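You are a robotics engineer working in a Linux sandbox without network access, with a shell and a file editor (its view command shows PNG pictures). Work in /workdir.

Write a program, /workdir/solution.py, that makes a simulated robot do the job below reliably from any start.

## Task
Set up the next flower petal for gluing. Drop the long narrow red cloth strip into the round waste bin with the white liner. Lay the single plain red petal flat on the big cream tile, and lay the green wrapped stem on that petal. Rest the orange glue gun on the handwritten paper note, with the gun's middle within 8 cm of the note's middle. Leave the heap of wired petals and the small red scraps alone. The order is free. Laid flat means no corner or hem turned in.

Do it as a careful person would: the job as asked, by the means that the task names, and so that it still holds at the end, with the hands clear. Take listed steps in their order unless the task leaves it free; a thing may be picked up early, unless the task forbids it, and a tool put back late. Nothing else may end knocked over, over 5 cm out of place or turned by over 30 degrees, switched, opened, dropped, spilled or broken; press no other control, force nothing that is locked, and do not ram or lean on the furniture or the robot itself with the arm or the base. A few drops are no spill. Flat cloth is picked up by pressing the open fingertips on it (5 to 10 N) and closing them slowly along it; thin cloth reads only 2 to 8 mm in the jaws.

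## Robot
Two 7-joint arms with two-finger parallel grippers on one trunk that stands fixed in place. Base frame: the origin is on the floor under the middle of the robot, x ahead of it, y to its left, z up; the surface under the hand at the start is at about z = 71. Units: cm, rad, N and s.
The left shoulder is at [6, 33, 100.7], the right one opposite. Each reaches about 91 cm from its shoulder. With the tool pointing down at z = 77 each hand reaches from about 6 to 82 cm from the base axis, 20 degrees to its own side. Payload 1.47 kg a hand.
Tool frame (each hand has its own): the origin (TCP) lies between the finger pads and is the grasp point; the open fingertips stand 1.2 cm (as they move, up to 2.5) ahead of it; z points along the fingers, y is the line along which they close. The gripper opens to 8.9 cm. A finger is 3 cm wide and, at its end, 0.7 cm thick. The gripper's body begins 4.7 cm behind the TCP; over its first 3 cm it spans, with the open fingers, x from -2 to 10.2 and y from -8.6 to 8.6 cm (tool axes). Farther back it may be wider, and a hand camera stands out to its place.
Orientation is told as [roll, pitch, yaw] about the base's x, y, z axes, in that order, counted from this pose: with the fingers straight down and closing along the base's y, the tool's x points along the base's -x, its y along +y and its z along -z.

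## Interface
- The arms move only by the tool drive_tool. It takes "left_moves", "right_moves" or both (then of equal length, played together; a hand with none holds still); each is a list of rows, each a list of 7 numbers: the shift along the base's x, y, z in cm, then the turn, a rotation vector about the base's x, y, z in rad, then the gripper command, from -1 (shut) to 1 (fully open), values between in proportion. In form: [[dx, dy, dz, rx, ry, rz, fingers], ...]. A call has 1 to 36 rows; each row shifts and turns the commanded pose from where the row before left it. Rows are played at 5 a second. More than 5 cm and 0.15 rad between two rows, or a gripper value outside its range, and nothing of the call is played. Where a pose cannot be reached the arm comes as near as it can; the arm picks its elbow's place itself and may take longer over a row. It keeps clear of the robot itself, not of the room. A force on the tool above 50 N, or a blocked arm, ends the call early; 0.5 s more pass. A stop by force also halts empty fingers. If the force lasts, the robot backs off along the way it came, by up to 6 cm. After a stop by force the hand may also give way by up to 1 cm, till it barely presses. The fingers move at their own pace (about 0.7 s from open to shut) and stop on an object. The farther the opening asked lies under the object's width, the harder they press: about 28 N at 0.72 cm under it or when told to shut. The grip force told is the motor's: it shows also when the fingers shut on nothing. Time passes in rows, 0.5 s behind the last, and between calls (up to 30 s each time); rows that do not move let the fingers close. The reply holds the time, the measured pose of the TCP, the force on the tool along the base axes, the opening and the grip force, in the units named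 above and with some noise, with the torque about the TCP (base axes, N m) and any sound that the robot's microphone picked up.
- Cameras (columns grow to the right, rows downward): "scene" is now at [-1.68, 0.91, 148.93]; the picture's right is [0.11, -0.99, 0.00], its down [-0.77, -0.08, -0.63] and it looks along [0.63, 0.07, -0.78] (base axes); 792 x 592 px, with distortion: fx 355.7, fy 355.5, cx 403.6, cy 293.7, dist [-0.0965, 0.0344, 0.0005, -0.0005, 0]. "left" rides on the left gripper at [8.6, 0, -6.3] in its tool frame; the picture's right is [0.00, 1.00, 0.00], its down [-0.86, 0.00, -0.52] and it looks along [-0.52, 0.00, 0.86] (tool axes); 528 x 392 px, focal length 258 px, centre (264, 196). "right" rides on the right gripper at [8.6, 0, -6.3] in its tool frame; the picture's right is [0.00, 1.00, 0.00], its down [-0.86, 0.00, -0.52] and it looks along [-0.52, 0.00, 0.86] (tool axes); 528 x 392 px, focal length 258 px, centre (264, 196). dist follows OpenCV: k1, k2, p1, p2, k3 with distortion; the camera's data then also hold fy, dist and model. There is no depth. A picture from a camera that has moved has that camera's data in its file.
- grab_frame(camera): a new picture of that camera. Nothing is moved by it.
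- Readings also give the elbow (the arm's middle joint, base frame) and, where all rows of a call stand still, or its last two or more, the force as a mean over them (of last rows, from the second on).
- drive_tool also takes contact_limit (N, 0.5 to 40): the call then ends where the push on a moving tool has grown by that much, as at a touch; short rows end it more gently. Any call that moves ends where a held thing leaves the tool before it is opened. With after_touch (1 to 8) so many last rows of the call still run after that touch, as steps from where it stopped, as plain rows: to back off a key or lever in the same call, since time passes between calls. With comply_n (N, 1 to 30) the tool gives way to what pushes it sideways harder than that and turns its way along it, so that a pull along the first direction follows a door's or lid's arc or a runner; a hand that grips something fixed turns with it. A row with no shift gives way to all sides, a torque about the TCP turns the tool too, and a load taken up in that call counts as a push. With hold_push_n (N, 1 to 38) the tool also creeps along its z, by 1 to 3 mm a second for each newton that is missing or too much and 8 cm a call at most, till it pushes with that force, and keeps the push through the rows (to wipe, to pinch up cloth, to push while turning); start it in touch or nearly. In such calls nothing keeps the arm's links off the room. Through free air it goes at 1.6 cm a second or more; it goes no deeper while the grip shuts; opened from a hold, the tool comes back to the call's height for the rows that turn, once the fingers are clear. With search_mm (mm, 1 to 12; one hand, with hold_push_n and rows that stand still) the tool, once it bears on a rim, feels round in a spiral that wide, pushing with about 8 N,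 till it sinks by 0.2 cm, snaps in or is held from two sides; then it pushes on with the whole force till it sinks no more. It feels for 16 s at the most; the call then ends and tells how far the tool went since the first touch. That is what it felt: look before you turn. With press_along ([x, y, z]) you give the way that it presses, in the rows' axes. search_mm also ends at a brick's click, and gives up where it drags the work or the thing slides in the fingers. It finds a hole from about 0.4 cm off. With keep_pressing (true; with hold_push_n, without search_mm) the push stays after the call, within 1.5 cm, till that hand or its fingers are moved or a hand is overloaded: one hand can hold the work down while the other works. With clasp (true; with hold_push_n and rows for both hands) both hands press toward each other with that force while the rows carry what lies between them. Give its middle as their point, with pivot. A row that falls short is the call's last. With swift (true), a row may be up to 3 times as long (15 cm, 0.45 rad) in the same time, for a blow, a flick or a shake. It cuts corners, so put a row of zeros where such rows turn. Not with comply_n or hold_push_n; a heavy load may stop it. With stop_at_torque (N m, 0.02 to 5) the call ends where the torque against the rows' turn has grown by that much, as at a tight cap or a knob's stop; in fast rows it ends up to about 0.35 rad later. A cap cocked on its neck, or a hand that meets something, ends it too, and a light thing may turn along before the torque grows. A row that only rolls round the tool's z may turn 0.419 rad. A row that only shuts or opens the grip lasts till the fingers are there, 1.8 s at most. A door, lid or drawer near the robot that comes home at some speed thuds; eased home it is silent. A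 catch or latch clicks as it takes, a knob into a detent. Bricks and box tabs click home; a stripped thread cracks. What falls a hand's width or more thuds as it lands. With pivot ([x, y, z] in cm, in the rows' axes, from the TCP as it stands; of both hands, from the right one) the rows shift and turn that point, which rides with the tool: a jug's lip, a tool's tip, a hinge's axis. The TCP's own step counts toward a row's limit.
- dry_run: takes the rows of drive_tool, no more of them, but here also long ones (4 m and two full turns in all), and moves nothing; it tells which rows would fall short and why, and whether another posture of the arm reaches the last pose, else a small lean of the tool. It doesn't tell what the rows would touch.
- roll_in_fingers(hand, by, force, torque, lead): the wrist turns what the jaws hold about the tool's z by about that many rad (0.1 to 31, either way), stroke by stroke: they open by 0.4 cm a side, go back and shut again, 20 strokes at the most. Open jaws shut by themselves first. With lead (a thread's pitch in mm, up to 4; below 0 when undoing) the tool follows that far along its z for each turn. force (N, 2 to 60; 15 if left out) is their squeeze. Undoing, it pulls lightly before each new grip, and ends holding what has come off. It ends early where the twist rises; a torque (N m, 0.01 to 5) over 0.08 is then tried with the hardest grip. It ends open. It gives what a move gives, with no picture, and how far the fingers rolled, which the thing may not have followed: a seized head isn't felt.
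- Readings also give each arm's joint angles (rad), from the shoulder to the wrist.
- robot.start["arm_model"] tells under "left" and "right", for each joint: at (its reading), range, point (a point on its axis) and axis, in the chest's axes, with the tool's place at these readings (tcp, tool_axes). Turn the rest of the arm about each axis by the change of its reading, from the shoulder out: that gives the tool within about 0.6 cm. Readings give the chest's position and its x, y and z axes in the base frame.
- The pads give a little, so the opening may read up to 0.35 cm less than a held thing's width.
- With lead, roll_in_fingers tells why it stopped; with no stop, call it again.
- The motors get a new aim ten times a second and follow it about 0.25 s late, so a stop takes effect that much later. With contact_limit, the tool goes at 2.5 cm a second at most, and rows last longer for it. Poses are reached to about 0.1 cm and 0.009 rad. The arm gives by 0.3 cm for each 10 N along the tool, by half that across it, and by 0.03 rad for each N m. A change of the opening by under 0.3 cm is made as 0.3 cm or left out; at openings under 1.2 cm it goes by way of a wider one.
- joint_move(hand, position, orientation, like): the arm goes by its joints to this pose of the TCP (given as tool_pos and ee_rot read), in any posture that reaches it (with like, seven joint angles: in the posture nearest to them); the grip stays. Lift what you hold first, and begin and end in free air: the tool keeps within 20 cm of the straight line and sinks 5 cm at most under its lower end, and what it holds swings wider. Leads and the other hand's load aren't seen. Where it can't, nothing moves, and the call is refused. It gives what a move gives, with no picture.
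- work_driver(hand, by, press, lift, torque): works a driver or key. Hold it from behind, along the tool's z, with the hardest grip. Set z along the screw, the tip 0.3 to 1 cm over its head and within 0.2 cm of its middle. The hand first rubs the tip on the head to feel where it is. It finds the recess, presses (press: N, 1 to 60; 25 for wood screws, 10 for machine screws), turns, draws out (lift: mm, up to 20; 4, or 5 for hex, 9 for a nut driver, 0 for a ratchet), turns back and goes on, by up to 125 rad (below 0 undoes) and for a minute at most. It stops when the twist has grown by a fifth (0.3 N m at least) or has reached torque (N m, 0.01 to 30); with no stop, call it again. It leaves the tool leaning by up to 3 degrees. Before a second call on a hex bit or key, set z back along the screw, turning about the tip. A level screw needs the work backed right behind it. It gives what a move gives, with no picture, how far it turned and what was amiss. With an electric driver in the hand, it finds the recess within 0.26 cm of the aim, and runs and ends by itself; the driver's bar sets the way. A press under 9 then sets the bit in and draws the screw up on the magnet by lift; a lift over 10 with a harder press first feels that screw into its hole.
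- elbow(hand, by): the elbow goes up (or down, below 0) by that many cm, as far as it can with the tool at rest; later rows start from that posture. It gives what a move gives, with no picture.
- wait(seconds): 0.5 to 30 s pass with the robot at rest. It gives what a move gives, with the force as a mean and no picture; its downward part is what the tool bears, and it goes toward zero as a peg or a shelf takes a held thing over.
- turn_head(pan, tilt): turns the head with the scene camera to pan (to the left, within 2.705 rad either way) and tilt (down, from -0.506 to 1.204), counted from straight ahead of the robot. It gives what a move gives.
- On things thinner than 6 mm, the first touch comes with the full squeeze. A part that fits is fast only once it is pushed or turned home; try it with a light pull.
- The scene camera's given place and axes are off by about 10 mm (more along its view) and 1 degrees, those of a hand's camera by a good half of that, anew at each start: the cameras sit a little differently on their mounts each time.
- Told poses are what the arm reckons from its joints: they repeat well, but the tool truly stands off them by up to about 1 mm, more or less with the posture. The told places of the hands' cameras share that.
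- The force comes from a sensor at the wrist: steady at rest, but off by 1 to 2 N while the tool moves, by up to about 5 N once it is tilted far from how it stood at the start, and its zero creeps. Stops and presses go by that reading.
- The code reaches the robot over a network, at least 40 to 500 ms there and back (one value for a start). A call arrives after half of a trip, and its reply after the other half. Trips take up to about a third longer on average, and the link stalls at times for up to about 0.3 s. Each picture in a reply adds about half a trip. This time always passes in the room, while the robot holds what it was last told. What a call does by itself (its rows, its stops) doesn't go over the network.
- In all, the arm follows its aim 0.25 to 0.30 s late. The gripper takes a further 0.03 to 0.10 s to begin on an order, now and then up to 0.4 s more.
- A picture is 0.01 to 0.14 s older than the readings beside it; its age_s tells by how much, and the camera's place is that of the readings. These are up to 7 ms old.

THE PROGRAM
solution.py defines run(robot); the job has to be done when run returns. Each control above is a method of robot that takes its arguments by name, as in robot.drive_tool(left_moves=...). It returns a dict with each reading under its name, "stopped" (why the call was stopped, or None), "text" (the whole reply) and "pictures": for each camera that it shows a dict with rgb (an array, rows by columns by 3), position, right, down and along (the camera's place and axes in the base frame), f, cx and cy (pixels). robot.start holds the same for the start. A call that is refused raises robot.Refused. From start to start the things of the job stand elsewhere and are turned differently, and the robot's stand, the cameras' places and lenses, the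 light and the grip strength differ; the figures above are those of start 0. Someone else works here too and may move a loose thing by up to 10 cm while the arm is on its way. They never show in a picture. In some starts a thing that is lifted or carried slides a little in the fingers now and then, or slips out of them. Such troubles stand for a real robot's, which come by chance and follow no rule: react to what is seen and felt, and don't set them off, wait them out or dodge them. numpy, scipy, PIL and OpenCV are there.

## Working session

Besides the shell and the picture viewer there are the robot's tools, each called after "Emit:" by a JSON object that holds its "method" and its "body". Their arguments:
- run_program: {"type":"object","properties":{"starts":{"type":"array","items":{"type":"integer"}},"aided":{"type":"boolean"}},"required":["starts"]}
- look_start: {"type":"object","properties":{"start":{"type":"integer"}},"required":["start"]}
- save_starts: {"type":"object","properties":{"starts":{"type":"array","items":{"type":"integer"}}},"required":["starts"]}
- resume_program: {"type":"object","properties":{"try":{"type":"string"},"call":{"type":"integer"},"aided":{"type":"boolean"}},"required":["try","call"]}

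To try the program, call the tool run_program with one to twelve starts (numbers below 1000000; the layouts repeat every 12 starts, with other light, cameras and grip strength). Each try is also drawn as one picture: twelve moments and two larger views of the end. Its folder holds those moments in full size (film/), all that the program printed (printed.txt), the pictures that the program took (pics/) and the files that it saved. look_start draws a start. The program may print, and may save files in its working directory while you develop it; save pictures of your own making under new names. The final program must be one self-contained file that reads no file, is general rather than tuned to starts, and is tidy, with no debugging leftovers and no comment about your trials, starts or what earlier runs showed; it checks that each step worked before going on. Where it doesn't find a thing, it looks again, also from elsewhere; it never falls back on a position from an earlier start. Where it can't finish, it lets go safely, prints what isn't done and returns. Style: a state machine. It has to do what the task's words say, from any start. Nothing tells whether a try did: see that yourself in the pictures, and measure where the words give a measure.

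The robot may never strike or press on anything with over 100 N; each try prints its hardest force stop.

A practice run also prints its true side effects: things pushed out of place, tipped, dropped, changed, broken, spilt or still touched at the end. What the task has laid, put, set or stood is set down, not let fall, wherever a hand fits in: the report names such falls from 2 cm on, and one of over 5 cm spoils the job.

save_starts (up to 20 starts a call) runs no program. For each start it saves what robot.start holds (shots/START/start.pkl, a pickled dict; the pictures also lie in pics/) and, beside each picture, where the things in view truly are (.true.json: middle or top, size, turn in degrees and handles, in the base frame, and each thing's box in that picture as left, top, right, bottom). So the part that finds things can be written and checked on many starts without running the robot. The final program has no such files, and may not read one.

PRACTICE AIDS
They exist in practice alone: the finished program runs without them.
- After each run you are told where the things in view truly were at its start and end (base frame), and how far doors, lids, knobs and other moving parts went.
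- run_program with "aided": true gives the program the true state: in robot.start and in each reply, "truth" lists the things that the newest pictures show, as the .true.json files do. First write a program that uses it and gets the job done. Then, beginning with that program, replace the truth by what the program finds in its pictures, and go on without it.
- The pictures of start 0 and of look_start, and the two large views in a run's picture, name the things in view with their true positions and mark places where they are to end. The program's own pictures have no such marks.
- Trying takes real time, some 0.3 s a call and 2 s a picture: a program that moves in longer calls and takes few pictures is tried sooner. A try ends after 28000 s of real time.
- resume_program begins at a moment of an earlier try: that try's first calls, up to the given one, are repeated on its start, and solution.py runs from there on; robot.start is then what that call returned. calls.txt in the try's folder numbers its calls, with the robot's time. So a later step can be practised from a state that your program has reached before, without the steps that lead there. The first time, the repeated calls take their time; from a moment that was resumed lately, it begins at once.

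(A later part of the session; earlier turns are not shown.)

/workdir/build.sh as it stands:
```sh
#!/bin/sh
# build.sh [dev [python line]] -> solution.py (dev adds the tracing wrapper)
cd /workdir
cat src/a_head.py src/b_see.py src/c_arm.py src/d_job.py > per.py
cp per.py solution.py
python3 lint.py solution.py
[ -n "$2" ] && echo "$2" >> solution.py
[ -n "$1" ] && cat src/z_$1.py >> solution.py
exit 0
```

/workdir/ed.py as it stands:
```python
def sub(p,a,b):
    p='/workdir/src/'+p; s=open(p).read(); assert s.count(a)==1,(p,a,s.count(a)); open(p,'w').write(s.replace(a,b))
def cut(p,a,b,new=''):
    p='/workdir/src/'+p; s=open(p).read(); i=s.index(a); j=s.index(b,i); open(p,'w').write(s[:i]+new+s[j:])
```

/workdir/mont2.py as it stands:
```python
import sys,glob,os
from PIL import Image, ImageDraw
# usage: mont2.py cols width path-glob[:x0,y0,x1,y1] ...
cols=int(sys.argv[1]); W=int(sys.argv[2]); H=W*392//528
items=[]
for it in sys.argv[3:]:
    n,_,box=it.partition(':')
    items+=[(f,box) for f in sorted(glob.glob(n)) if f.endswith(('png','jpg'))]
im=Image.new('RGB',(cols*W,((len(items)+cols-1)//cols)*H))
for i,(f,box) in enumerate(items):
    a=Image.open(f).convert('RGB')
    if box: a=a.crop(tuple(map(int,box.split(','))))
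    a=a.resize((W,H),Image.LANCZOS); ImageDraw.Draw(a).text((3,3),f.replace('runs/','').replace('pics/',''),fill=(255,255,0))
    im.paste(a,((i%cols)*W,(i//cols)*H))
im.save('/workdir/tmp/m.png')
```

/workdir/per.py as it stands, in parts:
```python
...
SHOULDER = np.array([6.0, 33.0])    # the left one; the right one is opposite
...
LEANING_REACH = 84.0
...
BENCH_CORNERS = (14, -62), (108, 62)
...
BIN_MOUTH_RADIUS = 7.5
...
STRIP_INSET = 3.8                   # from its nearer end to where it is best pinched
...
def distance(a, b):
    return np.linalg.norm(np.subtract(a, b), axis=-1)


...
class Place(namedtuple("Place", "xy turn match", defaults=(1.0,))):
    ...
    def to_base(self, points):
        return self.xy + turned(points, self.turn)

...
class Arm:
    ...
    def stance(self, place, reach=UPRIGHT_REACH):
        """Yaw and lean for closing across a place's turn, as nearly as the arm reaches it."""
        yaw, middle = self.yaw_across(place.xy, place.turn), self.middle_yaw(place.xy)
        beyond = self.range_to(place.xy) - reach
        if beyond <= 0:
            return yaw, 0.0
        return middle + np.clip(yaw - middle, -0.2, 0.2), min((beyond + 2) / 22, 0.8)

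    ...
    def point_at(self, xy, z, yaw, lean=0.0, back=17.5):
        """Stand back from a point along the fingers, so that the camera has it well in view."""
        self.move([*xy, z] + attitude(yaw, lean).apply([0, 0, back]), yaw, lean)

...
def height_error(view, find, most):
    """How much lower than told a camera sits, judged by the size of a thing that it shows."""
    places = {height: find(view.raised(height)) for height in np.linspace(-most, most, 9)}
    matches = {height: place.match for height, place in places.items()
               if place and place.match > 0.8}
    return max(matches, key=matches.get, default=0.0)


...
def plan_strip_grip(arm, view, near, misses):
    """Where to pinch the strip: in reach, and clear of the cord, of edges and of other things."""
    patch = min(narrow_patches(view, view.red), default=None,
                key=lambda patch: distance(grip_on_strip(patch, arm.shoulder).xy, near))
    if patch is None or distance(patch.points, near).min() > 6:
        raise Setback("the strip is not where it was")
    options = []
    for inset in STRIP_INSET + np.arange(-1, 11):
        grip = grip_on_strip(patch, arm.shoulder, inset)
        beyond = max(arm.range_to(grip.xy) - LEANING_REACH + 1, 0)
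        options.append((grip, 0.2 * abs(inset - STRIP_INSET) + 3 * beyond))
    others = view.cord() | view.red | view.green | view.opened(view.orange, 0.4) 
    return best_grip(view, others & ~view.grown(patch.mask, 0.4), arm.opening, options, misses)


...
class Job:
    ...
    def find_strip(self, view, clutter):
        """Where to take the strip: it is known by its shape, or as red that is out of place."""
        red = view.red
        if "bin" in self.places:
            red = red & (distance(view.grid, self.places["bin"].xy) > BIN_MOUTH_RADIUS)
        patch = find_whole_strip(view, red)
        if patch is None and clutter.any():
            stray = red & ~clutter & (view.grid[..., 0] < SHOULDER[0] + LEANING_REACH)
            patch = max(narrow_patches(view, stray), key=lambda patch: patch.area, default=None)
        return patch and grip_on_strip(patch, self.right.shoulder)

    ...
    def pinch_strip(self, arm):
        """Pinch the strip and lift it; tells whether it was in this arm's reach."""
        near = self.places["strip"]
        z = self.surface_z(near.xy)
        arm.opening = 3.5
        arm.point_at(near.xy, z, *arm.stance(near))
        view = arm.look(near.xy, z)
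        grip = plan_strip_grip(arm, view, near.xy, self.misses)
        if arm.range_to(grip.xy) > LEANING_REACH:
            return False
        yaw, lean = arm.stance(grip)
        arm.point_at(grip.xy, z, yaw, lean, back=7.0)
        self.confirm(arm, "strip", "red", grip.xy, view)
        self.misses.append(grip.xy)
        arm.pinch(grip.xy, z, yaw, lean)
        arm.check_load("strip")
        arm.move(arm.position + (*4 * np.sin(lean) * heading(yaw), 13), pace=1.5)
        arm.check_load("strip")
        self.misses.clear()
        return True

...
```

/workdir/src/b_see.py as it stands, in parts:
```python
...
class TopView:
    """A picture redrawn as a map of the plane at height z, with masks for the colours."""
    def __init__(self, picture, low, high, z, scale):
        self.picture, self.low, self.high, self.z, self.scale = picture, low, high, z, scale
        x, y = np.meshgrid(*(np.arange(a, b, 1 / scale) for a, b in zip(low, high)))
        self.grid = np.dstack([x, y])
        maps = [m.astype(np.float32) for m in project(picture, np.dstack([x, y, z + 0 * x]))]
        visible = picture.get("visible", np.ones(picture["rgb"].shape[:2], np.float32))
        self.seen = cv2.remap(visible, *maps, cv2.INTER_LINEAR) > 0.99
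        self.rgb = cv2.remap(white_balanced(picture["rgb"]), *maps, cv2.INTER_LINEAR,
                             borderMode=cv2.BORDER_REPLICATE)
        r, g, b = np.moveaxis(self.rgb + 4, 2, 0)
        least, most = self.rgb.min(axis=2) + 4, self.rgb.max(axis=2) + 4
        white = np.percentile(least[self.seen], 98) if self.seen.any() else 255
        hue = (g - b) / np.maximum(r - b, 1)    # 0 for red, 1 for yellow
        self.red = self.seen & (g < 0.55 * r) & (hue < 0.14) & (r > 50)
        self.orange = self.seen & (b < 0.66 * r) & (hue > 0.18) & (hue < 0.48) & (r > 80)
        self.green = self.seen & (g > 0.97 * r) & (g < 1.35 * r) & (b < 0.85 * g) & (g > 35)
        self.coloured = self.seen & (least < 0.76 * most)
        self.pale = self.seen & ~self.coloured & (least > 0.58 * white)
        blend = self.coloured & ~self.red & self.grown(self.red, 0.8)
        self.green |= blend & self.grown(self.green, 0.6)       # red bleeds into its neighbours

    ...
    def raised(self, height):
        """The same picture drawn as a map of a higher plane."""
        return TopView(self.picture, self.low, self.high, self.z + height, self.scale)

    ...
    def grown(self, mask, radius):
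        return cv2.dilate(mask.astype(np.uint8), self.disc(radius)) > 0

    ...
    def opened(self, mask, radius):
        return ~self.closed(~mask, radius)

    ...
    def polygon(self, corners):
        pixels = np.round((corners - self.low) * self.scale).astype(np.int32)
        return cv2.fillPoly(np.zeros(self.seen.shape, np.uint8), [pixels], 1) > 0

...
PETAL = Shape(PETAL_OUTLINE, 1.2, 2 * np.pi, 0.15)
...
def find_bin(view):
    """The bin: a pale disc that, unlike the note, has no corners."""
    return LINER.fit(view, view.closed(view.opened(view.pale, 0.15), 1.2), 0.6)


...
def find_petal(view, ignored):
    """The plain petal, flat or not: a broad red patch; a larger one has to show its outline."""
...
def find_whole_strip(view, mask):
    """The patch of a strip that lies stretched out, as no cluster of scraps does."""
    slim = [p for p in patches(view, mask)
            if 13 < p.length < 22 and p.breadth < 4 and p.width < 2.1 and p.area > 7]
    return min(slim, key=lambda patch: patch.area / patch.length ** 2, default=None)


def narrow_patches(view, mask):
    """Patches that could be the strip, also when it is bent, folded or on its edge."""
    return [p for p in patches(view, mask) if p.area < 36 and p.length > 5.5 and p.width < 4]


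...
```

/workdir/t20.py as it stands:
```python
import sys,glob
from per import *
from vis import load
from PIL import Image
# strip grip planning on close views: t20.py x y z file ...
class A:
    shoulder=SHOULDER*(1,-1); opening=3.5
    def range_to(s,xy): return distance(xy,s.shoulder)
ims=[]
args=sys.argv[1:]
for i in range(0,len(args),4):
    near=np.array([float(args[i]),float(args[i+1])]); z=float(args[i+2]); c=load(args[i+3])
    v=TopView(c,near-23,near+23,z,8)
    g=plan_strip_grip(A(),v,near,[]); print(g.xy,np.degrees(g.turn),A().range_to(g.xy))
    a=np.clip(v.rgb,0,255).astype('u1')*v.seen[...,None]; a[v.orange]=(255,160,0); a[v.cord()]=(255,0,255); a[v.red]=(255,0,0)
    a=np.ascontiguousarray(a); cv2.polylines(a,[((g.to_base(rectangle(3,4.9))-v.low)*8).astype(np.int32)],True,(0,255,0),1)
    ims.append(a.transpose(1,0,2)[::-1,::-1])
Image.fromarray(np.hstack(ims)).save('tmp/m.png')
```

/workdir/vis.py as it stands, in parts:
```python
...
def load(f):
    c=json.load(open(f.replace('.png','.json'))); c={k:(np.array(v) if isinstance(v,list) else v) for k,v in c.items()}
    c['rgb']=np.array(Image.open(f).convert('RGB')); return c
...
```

View /workdir/tmp/m.png

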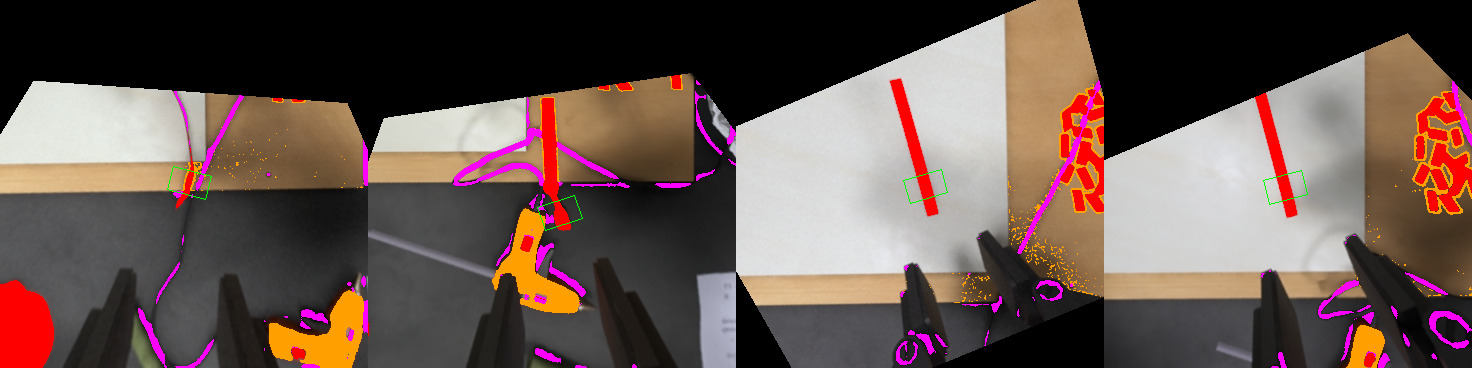

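```bash
cd /workdir && python3 - <<'E'
from ed import sub
sub('b_see.py','''        self.orange = self.seen''','''        self.reddish = self.seen & (g < 0.72 * r) & (hue < 0.14) & (r > 50)     # thin or blurred
        self.orange = self.seen''')
sub('d_job.py','''    patch = min(narrow_patches(view, view.red), default=None,''','''    patch = min(narrow_patches(view, view.reddish), default=None,''')
sub('d_job.py','0.2 * abs(inset - STRIP_INSET)','0.05 * abs(inset - STRIP_INSET)')
sub('d_job.py','view.opened(view.orange, 0.4) \n','view.opened(view.orange, 0.4)\n')
sub('d_job.py','''        arm.point_at(near.xy, z, *arm.stance(near))
''','''        yaw, lean = arm.stance(near)
        arm.point_at(near.xy, z, yaw, max(lean, 0.3))
''')
sub('d_job.py','''        red = view.red
        if "bin" in self.places:
            red = red & (distance(view.grid, self.places["bin"].xy) > BIN_MOUTH_RADIUS)
        patch = find_whole_strip(view, red)
        if patch is None and clutter.any():
            stray = red & ~clutter & (view.grid[..., 0] < SHOULDER[0] + LEANING_REACH)
            patch = max(narrow_patches(view, stray), key=lambda patch: patch.area, default=None)
''','''        sought = view.grid[..., 0] < SHOULDER[0] + LEANING_REACH + 8
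        if "bin" in self.places:
            sought &= distance(view.grid, self.places["bin"].xy) > BIN_MOUTH_RADIUS
        patch = find_whole_strip(view, view.red & sought)
        if patch is None and clutter.any():
            strays = narrow_patches(view, view.reddish & sought & ~clutter)
            patch = max(strays, key=lambda stray: stray.area, default=None)
''')
E
./build.sh; sed -i 's/a\[v.red\]=/a[v.reddish]=/' t20.py;  python3 t20.py 61.3 5 72.7 runs/026_start6/pics/071_right.png 49.7 -5.4 71 runs/026_start3/pics/071_right.png 74.8 13 72.7 runs/026_start6/pics/029_right.png 65 7.4 72.7 runs/026_start3/pics/030_right.png
cat > t21.py <<'E'
import sys,glob
from per import *
from vis import load
from PIL import Image
# stray-red check over all overviews of runs: clutter from the first overview
for run in sorted(glob.glob(sys.argv[1])):
    fs=[f for f in sorted(glob.glob(run+'/pics/*_scene.png'))[1:]]
    fs=[f for f in fs if abs(load(f)['along'][1])<0.08]
    if not fs: continue
    out=[]; clutter=None; err=None
    for f in fs[:int(sys.argv[2])]:
        v=TopView(load(f),*BENCH_CORNERS,72,4)
        if err is None: err=0.7*height_error(v,find_tile,7.0)
        v=v.raised(err)
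        if clutter is None:
            s=find_whole_strip(v,v.red); p=find_petal(v,np.zeros_like(v.seen)); b=find_bin(v)
            if s is None or p is None: out.append('nostart'); break
            clutter=v.grown(v.red&~s.mask&~v.grown(v.polygon(p.to_base(PETAL.outline)),1.5),1.0)
        sought=(v.grid[...,0]<98)&(distance(v.grid,b.xy)>7.5)
        out.append([(np.round(q.points.mean(0)).astype(int).tolist(),round(q.area)) for q in narrow_patches(v,v.reddish&sought&~clutter)])
    print(run,out)
E
python3 t21.py 'runs/02[1346]_*' 4
```

```text
unused local contour in __init__
unused globals []
unused methods []
long lines []
[67.10681818  4.41193182] 9.54934998430272 71.6498141705481
[45.97059819 -6.44119639] 18.421781231883294 47.98977775822227
[74.48324468 12.23164894] 15.056232738816778 82.0722661287126
[64.4416841   7.69550209] 14.967738809022727 71.21484628233895
runs/021_start14 [[([76, 16], 30)], [], [], []]
runs/021_start19 [[([74, 8], 28)], [], [], []]
runs/021_start21 [[([94, -51], 22), ([70, 20], 29), ([20, 57], 28)], [([94, -51], 23), ([20, 57], 28)], [([94, -51], 22), ([97, -17], 12), ([20, 57], 28)], [([93, -48], 18), ([20, 57], 28)]]
runs/021_start22 [[([70, 15], 30), ([21, 57], 10)], [([21, 57], 10)], [([21, 57], 10)], [([21, 57], 10)]]
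runs/021_start23 [[([97, -37], 14), ([97, -23], 11), ([73, 17], 29)], [([97, -37], 14), ([97, -23], 11)], [([97, -37], 14), ([97, -23], 11)], [([97, -37], 14), ([97, -23], 11)]]
runs/023_start24 [[([96, -22], 12), ([67, 17], 29)], [([95, -21], 13)], [([95, -21], 12)], [([96, -22], 12)]]
runs/023_start25 [[([97, -54], 8), ([96, -40], 20), ([96, -26], 20), ([70, 14], 30)], [([97, -54], 8), ([96, -40], 19), ([96, -26], 21)], [([97, -54], 8), ([96, -40], 19), ([96, -26], 20)], [([97, -54], 8), ([96, -40], 20), ([96, -26], 20)]]
runs/023_start26 [[([97, -29], 35), ([75, 19], 28)], [([97, -30], 35)], [([97, -29], 35)], [([97, -29], 35)]]
runs/023_start27 [[([68, 9], 28)], [], [], []]
runs/023_start28 [[([97, -39], 25), ([75, 8], 29)], [([97, -39], 25)], [([97, -39], 25)], [([97, -39], 25)]]
runs/023_start29 [[([96, -57], 14), ([73, 9], 28)], [([96, -57], 14)], [([96, -57], 14)], [([96, -57], 13)]]
runs/024_start1 [[([67, 14], 28)], [([43, -12], 14)], [], []]
runs/024_start3 [[([69, 8], 28)], [([56, -6], 21)], [([51, -11], 26)], []]
runs/024_start4 [[([74, 9], 29)], [([54, -12], 30)], [([54, -14], 25)], []]
runs/024_start6 [[([80, 14], 29)], [([66, 3], 28)], [], []]
runs/026_start3 [[([69, 8], 29)], [([50, -7], 31)], [([50, -7], 31)], [([50, -8], 31)]]
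runs/026_start6 [[([80, 14], 29)], [([61, 5], 7)], [([61, 5], 7)], [([61, 5], 7)]]
```

View /workdir/tmp/m.png

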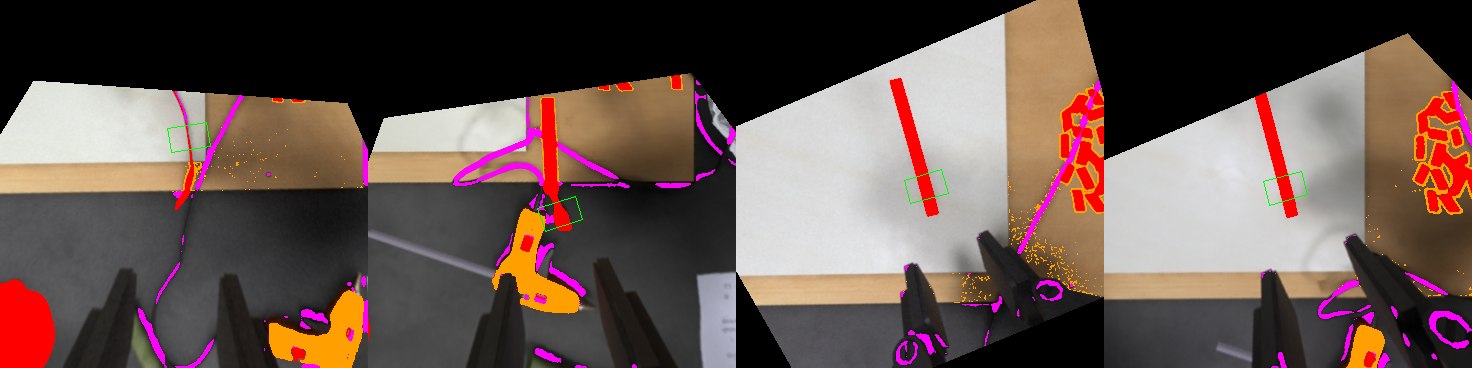

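```bash
cd /workdir && python3 - <<'E'
from ed import sub
sub('d_job.py','''        sought = view.grid[..., 0] < SHOULDER[0] + LEANING_REACH + 8
        if "bin" in self.places:
            sought &= distance(view.grid, self.places["bin"].xy) > BIN_MOUTH_RADIUS
        patch = find_whole_strip(view, view.red & sought)
        if patch is None and clutter.any():
            strays = narrow_patches(view, view.reddish & sought & ~clutter)
            patch = max(strays, key=lambda stray: stray.area, default=None)
''','''        red = view.red
        if "bin" in self.places:
            red = red & (distance(view.grid, self.places["bin"].xy) > BIN_MOUTH_RADIUS)
        patch = find_whole_strip(view, red)
        if patch is None and clutter.any():
            in_reach = view.grid[..., 0] < SHOULDER[0] + LEANING_REACH
            strays = narrow_patches(view, red & in_reach & ~clutter)
            patch = max(strays, key=lambda stray: stray.area, default=None)
''')
E
./build.sh; sed -i 's/v.reddish&sought/v.red\&sought/; s/<98/<90/' t21.py; python3 t21.py 'runs/02[1346]_*' 4
```

```text
unused local contour in __init__
unused globals []
unused methods []
long lines []
runs/021_start14 [[([76, 16], 24)], [], [], []]
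runs/021_start19 [[([74, 8], 21)], [], [], []]
runs/021_start21 [[([70, 20], 21)], [], [], []]
runs/021_start22 [[([70, 15], 23)], [], [], []]
runs/021_start23 [[([73, 17], 24)], [], [], []]
runs/023_start24 [[([67, 17], 23)], [], [], []]
runs/023_start25 [[([70, 14], 25)], [], [], []]
runs/023_start26 [[([74, 19], 22)], [], [], []]
runs/023_start27 [[([68, 9], 23)], [], [], []]
runs/023_start28 [[([75, 8], 21)], [], [], []]
runs/023_start29 [[([73, 9], 22)], [], [], []]
runs/024_start1 [[([67, 14], 21)], [([43, -12], 10)], [], []]
runs/024_start3 [[([69, 8], 23)], [([56, -6], 21)], [([51, -11], 24)], []]
runs/024_start4 [[([74, 9], 22)], [([54, -12], 27)], [([55, -15], 22)], []]
runs/024_start6 [[([80, 14], 24)], [([66, 3], 27)], [], []]
runs/026_start3 [[([69, 8], 23)], [([51, -6], 29)], [([50, -6], 28)], [([51, -8], 29)]]
runs/026_start6 [[([80, 14], 24)], [([61, 5], 6)], [([61, 5], 6)], [([61, 5], 6)]]
```

```bash
cd /workdir && ./build.sh && cp solution.py tmp/v2.py && tail -5 solution.py && grep -c _BLIND solution.py
```

```text
unused local contour in __init__
unused globals []
unused methods []
long lines []
        return self.survey


def run(robot):
    Job(robot).run()
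0
```

Emit:
{"method": "run_program", "body": {"starts": [30,31,32,33,34,35]}}

```text
start 30: the program ran to its end; ended at 283 s after 120 calls; force stops 0; side effects: none; picture: runs/027_start30/film.png
truly, at the start (base frame, cm): cloth strip middle [79.1, 13.3, 72.9], its own corners [[87.2, 16.2, 72.9], [70.6, 11.8, 72.8], [71.0, 10.4, 72.7], [87.6, 14.7, 72.8]], 100% lying open; waste bin middle [71.2, -29.2, 61.8], turned -90.0 degrees; plain petal middle [40.9, 30.0, 71.2], its own corners [[34.2, 34.7, 71.0], [31.7, 27.0, 71.0], [45.8, 23.3, 71.0], [48.0, 34.8, 71.0]], 100% lying open; work tile top [83.8, 22.0, 72.7], turned -90.0 degrees; wrapped flower stem middle [38.3, 8.8, 72.0], turned -155.0 degrees; hot glue gun middle [45.0, -11.1, 72.3], turned -19.0 degrees; handwritten note middle [41.0, -30.0, 71.0], its own corners [[32.5, -20.5, 71.0], [34.4, -39.5, 71.0], [49.7, -40.6, 71.0], [47.7, -19.5, 71.0]], 100% lying open; glue gun switch middle [41.3, -8.6, 73.7], turned to 12.0 degrees (shut -12.0, open 12.0); glue gun trigger middle [43.4, -11.9, 72.3], turned to -0.0 degrees (shut 0.0, open 22.0); glue stick in the gun middle [30.3, -10.8, 72.3], slid to 0.0 (shut 0.0, open 9.0); cloth offcut middle [72.2, -9.2, 72.1], its own corners [[71.1, -10.8, 72.0], [73.4, -9.2, 72.1], [73.3, -7.7, 72.0], [71.0, -9.3, 72.0]], 100% lying open; cloth offcut middle [72.5, -7.1, 72.1], its own corners [[71.0, -7.9, 72.0], [73.8, -7.5, 72.1], [73.9, -6.2, 72.0], [71.1, -6.7, 72.0]], 100% lying open; cloth offcut middle [72.9, -15.9, 72.1], its own corners [[71.1, -16.6, 72.0], [74.6, -16.2, 72.0], [74.7, -15.1, 72.0], [71.2, -15.5, 72.0]], 100% lying open; cloth offcut middle [74.3, -10.1, 72.1], its own corners [[73.1, -10.3, 72.1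], [75.6, -11.5, 72.2], [75.5, -9.9, 72.2], [73.0, -8.7, 72.0]], 100% lying open; cloth offcut middle [74.3, -12.4, 72.1], its own corners [[73.7, -13.3, 72.0], [75.9, -12.5, 72.1], [75.0, -11.5, 72.1], [72.8, -12.3, 72.0]], 100% lying open; cloth offcut middle [75.2, -8.0, 72.1], its own corners [[74.0, -9.3, 72.0], [76.7, -8.0, 72.0], [76.4, -6.7, 72.0], [73.7, -8.0, 72.0]], 100% lying open
truly, at the end (base frame, cm): cloth strip middle [73.0, -27.8, 52.6], its own corners [[75.3, -34.8, 51.8], [66.8, -23.9, 51.8], [66.7, -23.9, 53.3], [75.3, -34.9, 53.3]], 46% lying open; waste bin middle [71.2, -29.2, 61.8], turned -90.0 degrees; plain petal middle [72.9, 31.4, 73.1], its own corners [[69.3, 24.2, 72.7], [77.2, 22.8, 73.0], [78.7, 37.3, 74.0], [67.2, 37.8, 73.3]], 100% lying open; work tile top [83.8, 22.0, 72.7], turned -90.0 degrees; wrapped flower stem middle [71.7, 31.1, 73.8], turned 97.0 degrees; hot glue gun middle [43.2, -30.1, 72.3], turned -7.0 degrees; handwritten note middle [41.0, -30.0, 71.0], its own corners [[32.5, -20.5, 71.0], [34.5, -39.5, 71.0], [49.8, -40.5, 71.0], [47.7, -19.4, 71.0]], 100% lying open; glue gun switch middle [39.0, -28.4, 73.7], turned to 12.0 degrees (shut -12.0, open 12.0); glue gun trigger middle [41.7, -31.2, 72.4], turned to -0.0 degrees (shut 0.0, open 22.0); glue stick in the gun middle [28.7, -32.8, 72.4], slid to 0.0 (shut 0.0, open 9.0); stem wire middle [68.9, 45.9, 72.1], turned -7.0 degrees; stem wire middle [69.0, 45.6, 72.1], turned -7.0 degrees; stem wire middle [69.2, 46.2, 72.1], turned -7.0 degrees; stem wire middle [70.0, 44.1, 72.1], turned -5.0 degrees; stem wire middle [70.3, 43.2, 72.1], turned -4.0 degrees; stem wire middle [70.3, 43.8, 72.1], turned -5.0 degrees
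truly, parts that move: glue gun switch turns from -12 (shut) to 12 (open) degrees: 12 at the start, 12 to 12 on the way, 12 at the end; glue gun trigger turns from 0 (shut) to 22 (open) degrees: -0 at the start, -0 to -0 on the way, -0 at the end; glue stick in the gun slides from 0 (shut) to 90 (open) mm: 0 at the start, 0 to 0 on the way, 0 at the end
Done: drop the strip into the bin
Done: lay the petal flat on the tile
Done: lay the stem on the petal
Done: rest the glue gun on the note

start 31: the program ran to its end; ended at 349 s after 151 calls; force stops 0; side effects: none; picture: runs/027_start31/film.png
truly, at the start (base frame, cm): cloth strip middle [74.1, 8.2, 72.9], its own corners [[82.2, 11.2, 72.9], [65.6, 6.8, 72.8], [66.0, 5.4, 72.7], [82.6, 9.7, 72.8]], 100% lying open; waste bin middle [66.2, -34.2, 61.8], turned -90.0 degrees; plain petal middle [35.9, 25.0, 71.2], its own corners [[29.2, 29.7, 71.0], [26.7, 22.0, 71.0], [40.8, 18.3, 71.0], [43.0, 29.8, 71.0]], 100% lying open; work tile top [78.8, 17.0, 72.7], turned -90.0 degrees; wrapped flower stem middle [35.0, 9.0, 72.0], turned 0.0 degrees; hot glue gun middle [33.5, -5.7, 72.3], turned -63.0 degrees; handwritten note middle [36.0, -35.0, 71.0], its own corners [[27.4, -25.5, 71.0], [29.4, -44.5, 71.0], [44.7, -45.6, 71.0], [42.7, -24.5, 71.0]], 100% lying open; glue gun switch middle [32.6, -1.3, 73.7], turned to 12.0 degrees (shut -12.0, open 12.0); glue gun trigger middle [31.8, -5.1, 72.3], turned to -0.0 degrees (shut 0.0, open 22.0); glue stick in the gun middle [23.3, 4.9, 72.3], slid to 0.0 (shut 0.0, open 9.0); glue gun cord middle [64.1, -2.9, 73.8]; stem wire middle [64.0, 40.6, 72.1], turned -7.0 degrees; stem wire middle [65.3, 38.2, 72.1], turned -4.0 degrees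; stem wire middle [63.9, 40.9, 72.1], turned -7.0 degrees; stem wire middle [65.0, 39.1, 72.1], turned -5.0 degrees
truly, at the end (base frame, cm): cloth strip middle [67.7, -33.6, 52.6], its own corners [[69.3, -40.6, 51.8], [61.7, -29.0, 51.8], [61.6, -29.1, 53.3], [69.4, -40.6, 53.3]], 48% lying open; waste bin middle [66.2, -34.2, 61.8], turned -90.0 degrees; plain petal middle [71.7, 24.9, 72.9], its own corners [[63.7, 23.3, 72.8], [67.5, 16.2, 72.7], [80.0, 24.0, 72.9], [73.1, 33.4, 73.3]], 100% lying open; work tile top [78.8, 17.0, 72.7], turned -90.0 degrees; wrapped flower stem middle [73.1, 21.8, 73.8], turned 66.0 degrees; hot glue gun middle [41.2, -35.4, 72.3], turned -5.0 degrees; handwritten note middle [36.0, -35.0, 71.0], its own corners [[27.4, -25.5, 71.0], [29.5, -44.6, 71.0], [44.8, -45.5, 71.0], [42.7, -24.5, 71.0]], 100% lying open; glue gun switch middle [37.0, -33.8, 73.7], turned to 12.0 degrees (shut -12.0, open 12.0); glue gun trigger middle [39.8, -36.5, 72.4], turned to -0.0 degrees (shut 0.0, open 22.0); glue stick in the gun middle [26.8, -38.5, 72.4], slid to 0.0 (shut 0.0, open 9.0); stem wire middle [63.9, 40.9, 72.1], turned -7.0 degrees; stem wire middle [64.0, 40.6, 72.1], turned -7.0 degrees; stem wire middle [64.2, 41.2, 72.1], turned -7.0 degrees; stem wire middle [65.0, 39.1, 72.1], turned -5.0 degrees; stem wire middle [65.0, 40.3, 72.1], turned -7.0 degrees; stem wire middle [65.0, 40.0, 72.1], turned -6.0 degrees
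truly, parts that move: glue gun switch turns from -12 (shut) to 12 (open) degrees: 12 at the start, 12 to 12 on the way, 12 at the end; glue gun trigger turns from 0 (shut) to 22 (open) degrees: -0 at the start, -0 to -0 on the way, -0 at the end; glue stick in the gun slides from 0 (shut) to 90 (open) mm: 0 at the start, 0 to 0 on the way, 0 at the end
Setback in check_gun: the gun is not near the note's middle
Done: drop the strip into the bin
Done: lay the petal flat on the tile
Done: lay the stem on the petal
Done: rest the glue gun on the note

start 32: the program ran to its end; ended at 273 s after 123 calls; force stops 0; side effects: none; picture: runs/027_start32/film.png
truly, at the start (base frame, cm): cloth strip middle [74.1, 8.2, 72.9], its own corners [[82.2, 11.2, 72.9], [65.6, 6.8, 72.8], [66.0, 5.4, 72.7], [82.6, 9.7, 72.8]], 100% lying open; waste bin middle [66.2, -34.2, 61.8], turned -90.0 degrees; plain petal middle [35.9, 25.0, 71.2], its own corners [[29.2, 29.7, 71.0], [26.7, 22.0, 71.0], [40.8, 18.3, 71.0], [43.0, 29.8, 71.0]], 100% lying open; work tile top [78.8, 17.0, 72.7], turned -90.0 degrees; wrapped flower stem middle [30.0, 1.0, 72.0], turned 30.0 degrees; hot glue gun middle [38.4, -19.0, 72.3], turned 19.0 degrees; handwritten note middle [36.0, -35.0, 71.0], its own corners [[27.4, -25.5, 71.0], [29.4, -44.5, 71.0], [44.7, -45.6, 71.0], [42.7, -24.5, 71.0]], 100% lying open; glue gun switch middle [34.0, -19.3, 73.7], turned to 12.0 degrees (shut -12.0, open 12.0); glue gun trigger middle [37.6, -20.6, 72.4], turned to -0.0 degrees (shut 0.0, open 22.0); glue gun cord middle [60.0, -3.7, 73.7]; glue stick in the gun middle [26.6, -27.8, 72.4], slid to 0.0 (shut 0.0, open 9.0); cloth offcut middle [67.2, -14.2, 72.1], its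 own corners [[66.1, -15.8, 72.0], [68.4, -14.2, 72.1], [68.3, -12.7, 72.0], [66.0, -14.3, 72.0]], 100% lying open; cloth offcut middle [67.5, -12.1, 72.1], its own corners [[66.0, -12.9, 72.0], [68.8, -12.5, 72.1], [68.9, -11.2, 72.0], [66.1, -11.7, 72.0]], 100% lying open; cloth offcut middle [67.9, -20.9, 72.1], its own corners [[66.1, -21.7, 72.0], [69.6, -21.2, 72.0], [69.7, -20.1, 72.0], [66.2, -20.5, 72.0]], 100% lying open; cloth offcut middle [69.3, -15.1, 72.1], its own corners [[68.1, -15.4, 72.1], [70.6, -16.5, 72.2], [70.5, -14.9, 72.2], [68.0, -13.7, 72.0]], 100% lying open; cloth offcut middle [69.3, -17.4, 72.1], its own corners [[68.6, -18.3, 72.0], [70.9, -17.5, 72.1], [70.0, -16.5, 72.1], [67.8, -17.4, 72.0]], 100% lying open
truly, at the end (base frame, cm): cloth strip middle [64.6, -35.3, 53.5], its own corners [[72.2, -37.8, 52.4], [58.7, -34.8, 58.1], [58.9, -33.3, 58.3], [72.5, -36.4, 52.4]], 93% lying open; waste bin middle [66.2, -34.2, 61.8], turned -90.0 degrees; plain petal middle [72.1, 23.2, 72.8], its own corners [[64.7, 19.7, 72.7], [70.1, 13.7, 72.7], [80.3, 24.2, 72.7], [71.5, 31.7, 72.8]], 100% lying open; work tile top [78.8, 17.0, 72.7], turned -90.0 degrees; wrapped flower stem middle [70.9, 24.2, 73.8], turned -114.0 degrees; hot glue gun middle [37.8, -35.5, 72.3], turned 27.0 degrees; handwritten note middle [36.0, -35.0, 71.0], its own corners [[27.5, -25.4, 71.0], [29.4, -44.5, 71.0], [44.7, -45.6, 71.0], [42.7, -24.5, 71.0]], 100% lying open; glue gun switch middle [33.4, -36.5, 73.7], turned to 12.0 degrees (shut -12.0, open 12.0); glue gun trigger middle [37.2, -37.2, 72.4], turned to -0.0 degrees (shut 0.0, open 22.0); glue stick in the gun middle [27.4, -45.9, 72.4], slid to 0.0 (shut 0.0, open 9.0); stem wire middle [63.9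, 40.9, 72.1], turned -7.0 degrees; stem wire middle [64.0, 40.6, 72.1], turned -7.0 degrees; stem wire middle [64.2, 41.2, 72.1], turned -7.0 degrees; stem wire middle [65.0, 39.1, 72.1], turned -5.0 degrees; stem wire middle [65.0, 40.3, 72.1], turned -7.0 degrees; stem wire middle [65.0, 40.0, 72.1], turned -6.0 degrees
truly, parts that move: glue gun switch turns from -12 (shut) to 12 (open) degrees: 12 at the start, 12 to 12 on the way, 12 at the end; glue gun trigger turns from 0 (shut) to 22 (open) degrees: -0 at the start, -0 to -0 on the way, -0 at the end; glue stick in the gun slides from 0 (shut) to 90 (open) mm: 0 at the start, 0 to 0 on the way, 0 at the end
Done: drop the strip into the bin
Done: lay the petal flat on the tile
Done: lay the stem on the petal
Done: rest the glue gun on the note

start 33: the program ran to its end; ended at 430 s after 196 calls; force stops 0; side effects: none; picture: runs/027_start33/film.png
truly, at the start (base frame, cm): cloth strip middle [69.1, 18.2, 72.9], its own corners [[77.2, 21.2, 72.9], [60.6, 16.8, 72.8], [61.0, 15.4, 72.7], [77.6, 19.7, 72.8]], 100% lying open; waste bin middle [61.2, -24.2, 61.8], turned -90.0 degrees; plain petal middle [30.9, 35.0, 71.2], its own corners [[24.2, 39.7, 71.0], [21.7, 32.0, 71.0], [35.8, 28.3, 71.0], [38.0, 39.8, 71.0]], 100% lying open; work tile top [73.8, 27.0, 72.7], turned -90.0 degrees; wrapped flower stem middle [23.4, 13.8, 72.0], turned 76.0 degrees; hot glue gun middle [44.7, 8.1, 72.4], turned 13.0 degrees; handwritten note middle [31.0, -25.0, 71.0], its own corners [[22.5, -15.5, 71.0], [24.4, -34.5, 71.0], [39.7, -35.6, 71.0], [37.7, -14.5, 71.0]], 100% lying open; glue gun cord middle [55.7, 1.5, 72.7]; glue stick in the gun middle [32.1, 0.6, 72.2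], slid to -0.0 (shut 0.0, open 9.0); glue gun trigger middle [43.7, 6.6, 72.4], turned to -0.0 degrees (shut 0.0, open 22.0); glue gun switch middle [40.2, 8.3, 73.7], turned to 12.0 degrees (shut -12.0, open 12.0); cloth offcut middle [62.9, -10.9, 72.1], its own corners [[61.1, -11.7, 72.0], [64.6, -11.2, 72.0], [64.7, -10.1, 72.0], [61.2, -10.5, 72.0]], 100% lying open; cloth offcut middle [62.2, -4.2, 72.1], its own corners [[61.1, -5.8, 72.0], [63.4, -4.2, 72.1], [63.3, -2.7, 72.0], [61.0, -4.3, 72.0]], 100% lying open; cloth offcut middle [64.3, -7.4, 72.1], its own corners [[63.6, -8.3, 72.0], [65.9, -7.5, 72.1], [65.0, -6.5, 72.1], [62.8, -7.4, 72.0]], 100% lying open; cloth offcut middle [62.5, -2.1, 72.1], its own corners [[61.0, -2.9, 72.0], [63.8, -2.5, 72.1], [63.9, -1.2, 72.0], [61.1, -1.7, 72.0]], 100% lying open; cloth offcut middle [64.3, -5.1, 72.1], its own corners [[63.1, -5.4, 72.1], [65.6, -6.5, 72.2], [65.5, -4.9, 72.2], [63.0, -3.7, 72.0]], 100% lying open
truly, at the end (base frame, cm): cloth strip middle [61.5, -24.8, 56.6], its own corners [[68.1, -25.2, 51.8], [53.8, -23.6, 57.8], [53.7, -24.9, 58.6], [67.7, -26.7, 51.9]], 93% lying open; waste bin middle [61.2, -24.2, 61.8], turned -90.0 degrees; plain petal middle [68.0, 31.8, 72.9], its own corners [[61.1, 36.1, 72.7], [59.0, 28.3, 72.7], [73.4, 25.3, 73.2], [74.9, 36.9, 73.0]], 100% lying open; work tile top [73.8, 27.0, 72.7], turned -90.0 degrees; wrapped flower stem middle [67.9, 30.9, 73.8], turned -178.0 degrees; hot glue gun middle [36.6, -27.1, 72.1], turned 32.0 degrees; handwritten note middle [31.9, -25.2, 71.0], its own corners [[25.0, -14.4, 71.0], [23.9, -33.6, 71.0], [38.8, -37.0, 71.0], [40.2, -15.9, 71.0]], 100% lying open; glue gun switch middle [32.5, -28.2, 74.0], turned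 to 12.0 degrees (shut -12.0, open 12.0); glue gun trigger middle [36.2, -28.8, 72.4], turned to -0.0 degrees (shut 0.0, open 22.0); glue stick in the gun middle [27.3, -38.2, 74.4], slid to 0.0 (shut 0.0, open 9.0); stem wire middle [60.3, 48.2, 72.1], turned -4.0 degrees; stem wire middle [60.0, 49.1, 72.1], turned -5.0 degrees; stem wire middle [60.3, 48.8, 72.1], turned -5.0 degrees; stem wire middle [59.0, 50.6, 72.1], turned -7.0 degrees; stem wire middle [58.9, 50.9, 72.1], turned -7.0 degrees; stem wire middle [61.1, 47.9, 72.1], turned -4.0 degrees
truly, parts that move: glue stick in the gun slides from 0 (shut) to 90 (open) mm: -0 at the start, -0 to -0 on the way, 0 at the end; glue gun trigger turns from 0 (shut) to 22 (open) degrees: -0 at the start, -0 to -0 on the way, -0 at the end; glue gun switch turns from -12 (shut) to 12 (open) degrees: 12 at the start, 12 to 12 on the way, 12 at the end
Setback in check_gun: the note is not where it was
Setback in check_gun: the note has been dragged out of place
Setback in check_gun: the gun is not near the note's middle
Done: drop the strip into the bin
Done: lay the petal flat on the tile
Done: lay the stem on the petal
Done: rest the glue gun on the note

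start 34: the program ran to its end; ended at 273 s after 120 calls; force stops 0; side effects: none; picture: runs/027_start34/film.png
truly, at the start (base frame, cm): cloth strip middle [69.1, 13.2, 72.9], its own corners [[77.2, 16.2, 72.9], [60.6, 11.8, 72.8], [61.0, 10.4, 72.7], [77.6, 14.7, 72.8]], 100% lying open; waste bin middle [61.2, -29.2, 61.8], turned -90.0 degrees; plain petal middle [30.9, 30.0, 71.2], its own corners [[24.2, 34.7, 71.0], [21.7, 27.0, 71.0], [35.8, 23.3, 71.0], [38.0, 34.8, 71.0]], 100% lying open; work tile top [73.8, 22.0, 72.7], turned -90.0 degrees; wrapped flower stem middle [36.7, 11.4, 72.0], turned -121.0 degrees; hot glue gun middle [31.1, -7.2, 72.3], turned 87.0 degrees; handwritten note middle [31.0, -30.0, 71.0], its own corners [[22.4, -20.5, 71.0], [24.4, -39.5, 71.0], [39.7, -40.6, 71.0], [37.7, -19.5, 71.0]], 100% lying open; glue gun switch middle [29.7, -11.4, 73.7], turned to 12.0 degrees (shut -12.0, open 12.0); glue gun trigger middle [32.2, -8.6, 72.3], turned to -0.0 degrees (shut 0.0, open 22.0); glue stick in the gun middle [34.8, -21.4, 72.3], slid to 0.0 (shut 0.0, open 9.0); glue gun cord middle [52.7, -4.1, 74.0]; stem wire middle [60.3, 43.2, 72.1], turned -4.0 degrees; stem wire middle [61.1, 42.9, 72.1], turned -4.0 degrees; stem wire middle [60.3, 43.8, 72.1], turned -5.0 degrees; stem wire middle [60.0, 44.1, 72.1], turned -5.0 degrees; stem wire middle [61.1, 43.5, 72.1], turned -4.0 degrees
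truly, at the end (base frame, cm): cloth strip middle [58.0, -28.9, 59.4], its own corners [[61.5, -30.6, 51.8], [53.7, -26.0, 65.8], [53.8, -27.3, 66.5], [61.3, -32.1, 52.2]], 55% lying open; waste bin middle [61.2, -29.2, 61.8], turned -90.0 degrees; plain petal middle [67.3, 30.2, 72.8], its own corners [[60.9, 35.2, 72.7], [58.0, 27.7, 72.7], [72.0, 23.3, 72.7], [74.7, 34.6, 72.9]], 100% lying open; work tile top [73.8, 22.0, 72.7], turned -90.0 degrees; wrapped flower stem middle [67.3, 28.5, 73.8], turned -5.0 degrees; hot glue gun middle [32.8, -28.3, 72.3], turned 98.0 degrees; handwritten note middle [31.1, -29.9, 71.0], its own corners [[22.6, -20.4, 71.0], [24.5, -39.4, 71.0], [39.8, -40.5, 71.0], [37.8, -19.5, 71.0]], 100% lying open; glue stick in the gun middle [39.2, -41.5, 72.4], slid to 0.0 (shut 0.0, open 9.0); glue gun switch middle [32.3, -32.7, 73.7], turned to 12.0 degrees (shut -12.0, open 12.0); glue gun trigger middle [34.2, -29.4, 72.4], turned to -0.0 degrees (shut 0.0, open 22.0); stem wire middle [59.0, 45.6, 72.1], turned -7.0 degrees; stem wire middle [58.9, 45.9, 72.1], turned -7.0 degrees; stem wire middle [60.0, 44.1, 72.1], turned -5.0 degrees; stem wire middle [60.3, 43.2, 72.1], turned -4.0 degrees; stem wire middle [59.2, 46.2, 72.1], turned -7.0 degrees; stem wire middle [60.3, 43.8, 72.1], turned -5.0 degrees
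truly, parts that move: glue gun switch turns from -12 (shut) to 12 (open) degrees: 12 at the start, 12 to 12 on the way, 12 at the end; glue gun trigger turns from 0 (shut) to 22 (open) degrees: -0 at the start, -0 to -0 on the way, -0 at the end; glue stick in the gun slides from 0 (shut) to 90 (open) mm: 0 at the start, 0 to 0 on the way, 0 at the end
Done: drop the strip into the bin
Done: lay the petal flat on the tile
Done: lay the stem on the petal
Done: rest the glue gun on the note

start 35: the program ran to its end; ended at 410 s after 168 calls; force stops 0; side effects: none; picture: runs/027_start35/film.png
truly, at the start (base frame, cm): cloth strip middle [74.1, 18.2, 72.9], its own corners [[82.2, 21.2, 72.9], [65.6, 16.8, 72.8], [66.0, 15.4, 72.7], [82.6, 19.7, 72.8]], 100% lying open; waste bin middle [66.2, -24.2, 61.8], turned -90.0 degrees; plain petal middle [35.9, 35.0, 71.2], its own corners [[29.2, 39.7, 71.0], [26.7, 32.0, 71.0], [40.8, 28.3, 71.0], [43.0, 39.8, 71.0]], 100% lying open; work tile top [78.8, 27.0, 72.7], turned -90.0 degrees; wrapped flower stem middle [35.4, 21.7, 72.0], turned 18.0 degrees; hot glue gun middle [30.5, 9.6, 72.3], turned 92.0 degrees; handwritten note middle [36.0, -25.0, 71.0], its own corners [[27.4, -15.4, 71.0], [29.4, -34.5, 71.0], [44.7, -35.5, 71.0], [42.7, -14.5, 71.0]], 100% lying open; glue stick in the gun middle [35.5, -4.2, 72.3], slid to 0.0 (shut 0.0, open 9.0); glue gun cord middle [58.8, -3.4, 72.7]; glue gun switch middle [29.5, 5.3, 73.7], turned to 12.0 degrees (shut -12.0, open 12.0); glue gun trigger middle [31.8, 8.4, 72.3], turned to -0.0 degrees (shut 0.0, open 22.0); cloth offcut middle [67.2, -4.2, 72.1], its own corners [[66.1, -5.8, 72.0], [68.4, -4.2, 72.1], [68.3, -2.7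, 72.0], [66.0, -4.3, 72.0]], 100% lying open; cloth offcut middle [67.5, -2.1, 72.1], its own corners [[66.0, -2.9, 72.0], [68.8, -2.5, 72.1], [68.9, -1.2, 72.0], [66.1, -1.7, 72.0]], 100% lying open; cloth offcut middle [67.9, -10.9, 72.1], its own corners [[66.1, -11.7, 72.0], [69.6, -11.2, 72.0], [69.7, -10.1, 72.0], [66.2, -10.5, 72.0]], 100% lying open; cloth offcut middle [69.3, -5.1, 72.1], its own corners [[68.1, -5.4, 72.1], [70.6, -6.5, 72.2], [70.5, -4.9, 72.2], [68.0, -3.7, 72.0]], 100% lying open; cloth offcut middle [69.3, -7.4, 72.1], its own corners [[68.6, -8.3, 72.0], [70.9, -7.5, 72.1], [70.0, -6.5, 72.1], [67.8, -7.4, 72.0]], 100% lying open
truly, at the end (base frame, cm): cloth strip middle [65.5, -23.0, 53.1], its own corners [[72.5, -27.3, 52.4], [59.8, -20.5, 57.3], [60.5, -19.2, 57.3], [73.1, -25.9, 52.3]], 98% lying open; waste bin middle [66.2, -24.2, 61.8], turned -90.0 degrees; plain petal middle [73.7, 32.9, 73.0], its own corners [[65.9, 30.7, 72.7], [70.2, 23.9, 72.7], [82.0, 32.5, 73.7], [74.6, 41.4, 73.1]], 100% lying open; work tile top [78.8, 27.0, 72.7], turned -90.0 degrees; wrapped flower stem middle [71.8, 33.5, 73.8], turned 48.0 degrees; hot glue gun middle [36.3, -25.9, 72.3], turned 112.0 degrees; handwritten note middle [35.8, -24.7, 71.0], its own corners [[27.8, -14.7, 71.0], [28.8, -33.8, 71.0], [44.0, -35.7, 71.0], [43.0, -14.6, 71.0]], 100% lying open; glue gun switch middle [36.8, -30.3, 73.7], turned to 12.0 degrees (shut -12.0, open 12.0); glue stick in the gun middle [45.6, -37.2, 72.4], slid to 0.0 (shut 0.0, open 9.0); glue gun trigger middle [37.9, -26.6, 72.4], turned to -0.0 degrees (shut 0.0, open 22.0); stem wire middle [64.0, 50.6, 72.1], turned -7.0 degrees; stem wire middle [65.3, 48.2, 72.1], turned -4.0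 degrees; stem wire middle [63.9, 50.9, 72.1], turned -7.0 degrees; stem wire middle [65.0, 49.1, 72.1], turned -5.0 degrees; stem wire middle [65.3, 48.8, 72.1], turned -5.0 degrees; stem wire middle [64.2, 51.2, 72.1], turned -7.0 degrees
truly, parts that move: glue stick in the gun slides from 0 (shut) to 90 (open) mm: 0 at the start, 0 to 0 on the way, 0 at the end; glue gun switch turns from -12 (shut) to 12 (open) degrees: 12 at the start, 12 to 12 on the way, 12 at the end; glue gun trigger turns from 0 (shut) to 22 (open) degrees: -0 at the start, -0 to -0 on the way, -0 at the end
Setback in check_gun: the note is not where it was
Setback in check_gun: the note has been dragged out of place
Done: drop the strip into the bin
Done: lay the petal flat on the tile
Done: lay the stem on the petal
Done: rest the glue gun on the note
```

```bash
cd /workdir; ls runs/027_start33/pics | grep png | tail -32 | tr '\n' ' '; ls runs/027_start33/film; python3 mont2.py 3 520 $(ls runs/027_start33/pics/*_right.png | tail -15 | awk 'NR==1||NR==5||NR==8||NR==10||NR==12||NR==15')
```

```text
090_scene.png 092_left.png 095_left.png 098_left.png 107_left.png 114_left.png 117_scene.png 119_right.png 121_right.png 124_right.png 127_right.png 131_right.png 147_right.png 150_scene.png 152_right.png 154_right.png 156_right.png 160_right.png 163_right.png 177_right.png 181_scene.png 183_right.png 185_right.png 198_right.png 202_scene.png 204_right.png 206_right.png 208_right.png 211_right.png 215_right.png 229_right.png 232_scene.png 00_0s.png
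01_21s.png
02_48s.png
03_67s.png
04_93s.png
05_128s.png
06_162s.png
07_208s.png
08_269s.png
09_337s.png
10_378s.png
11_430s.png
```

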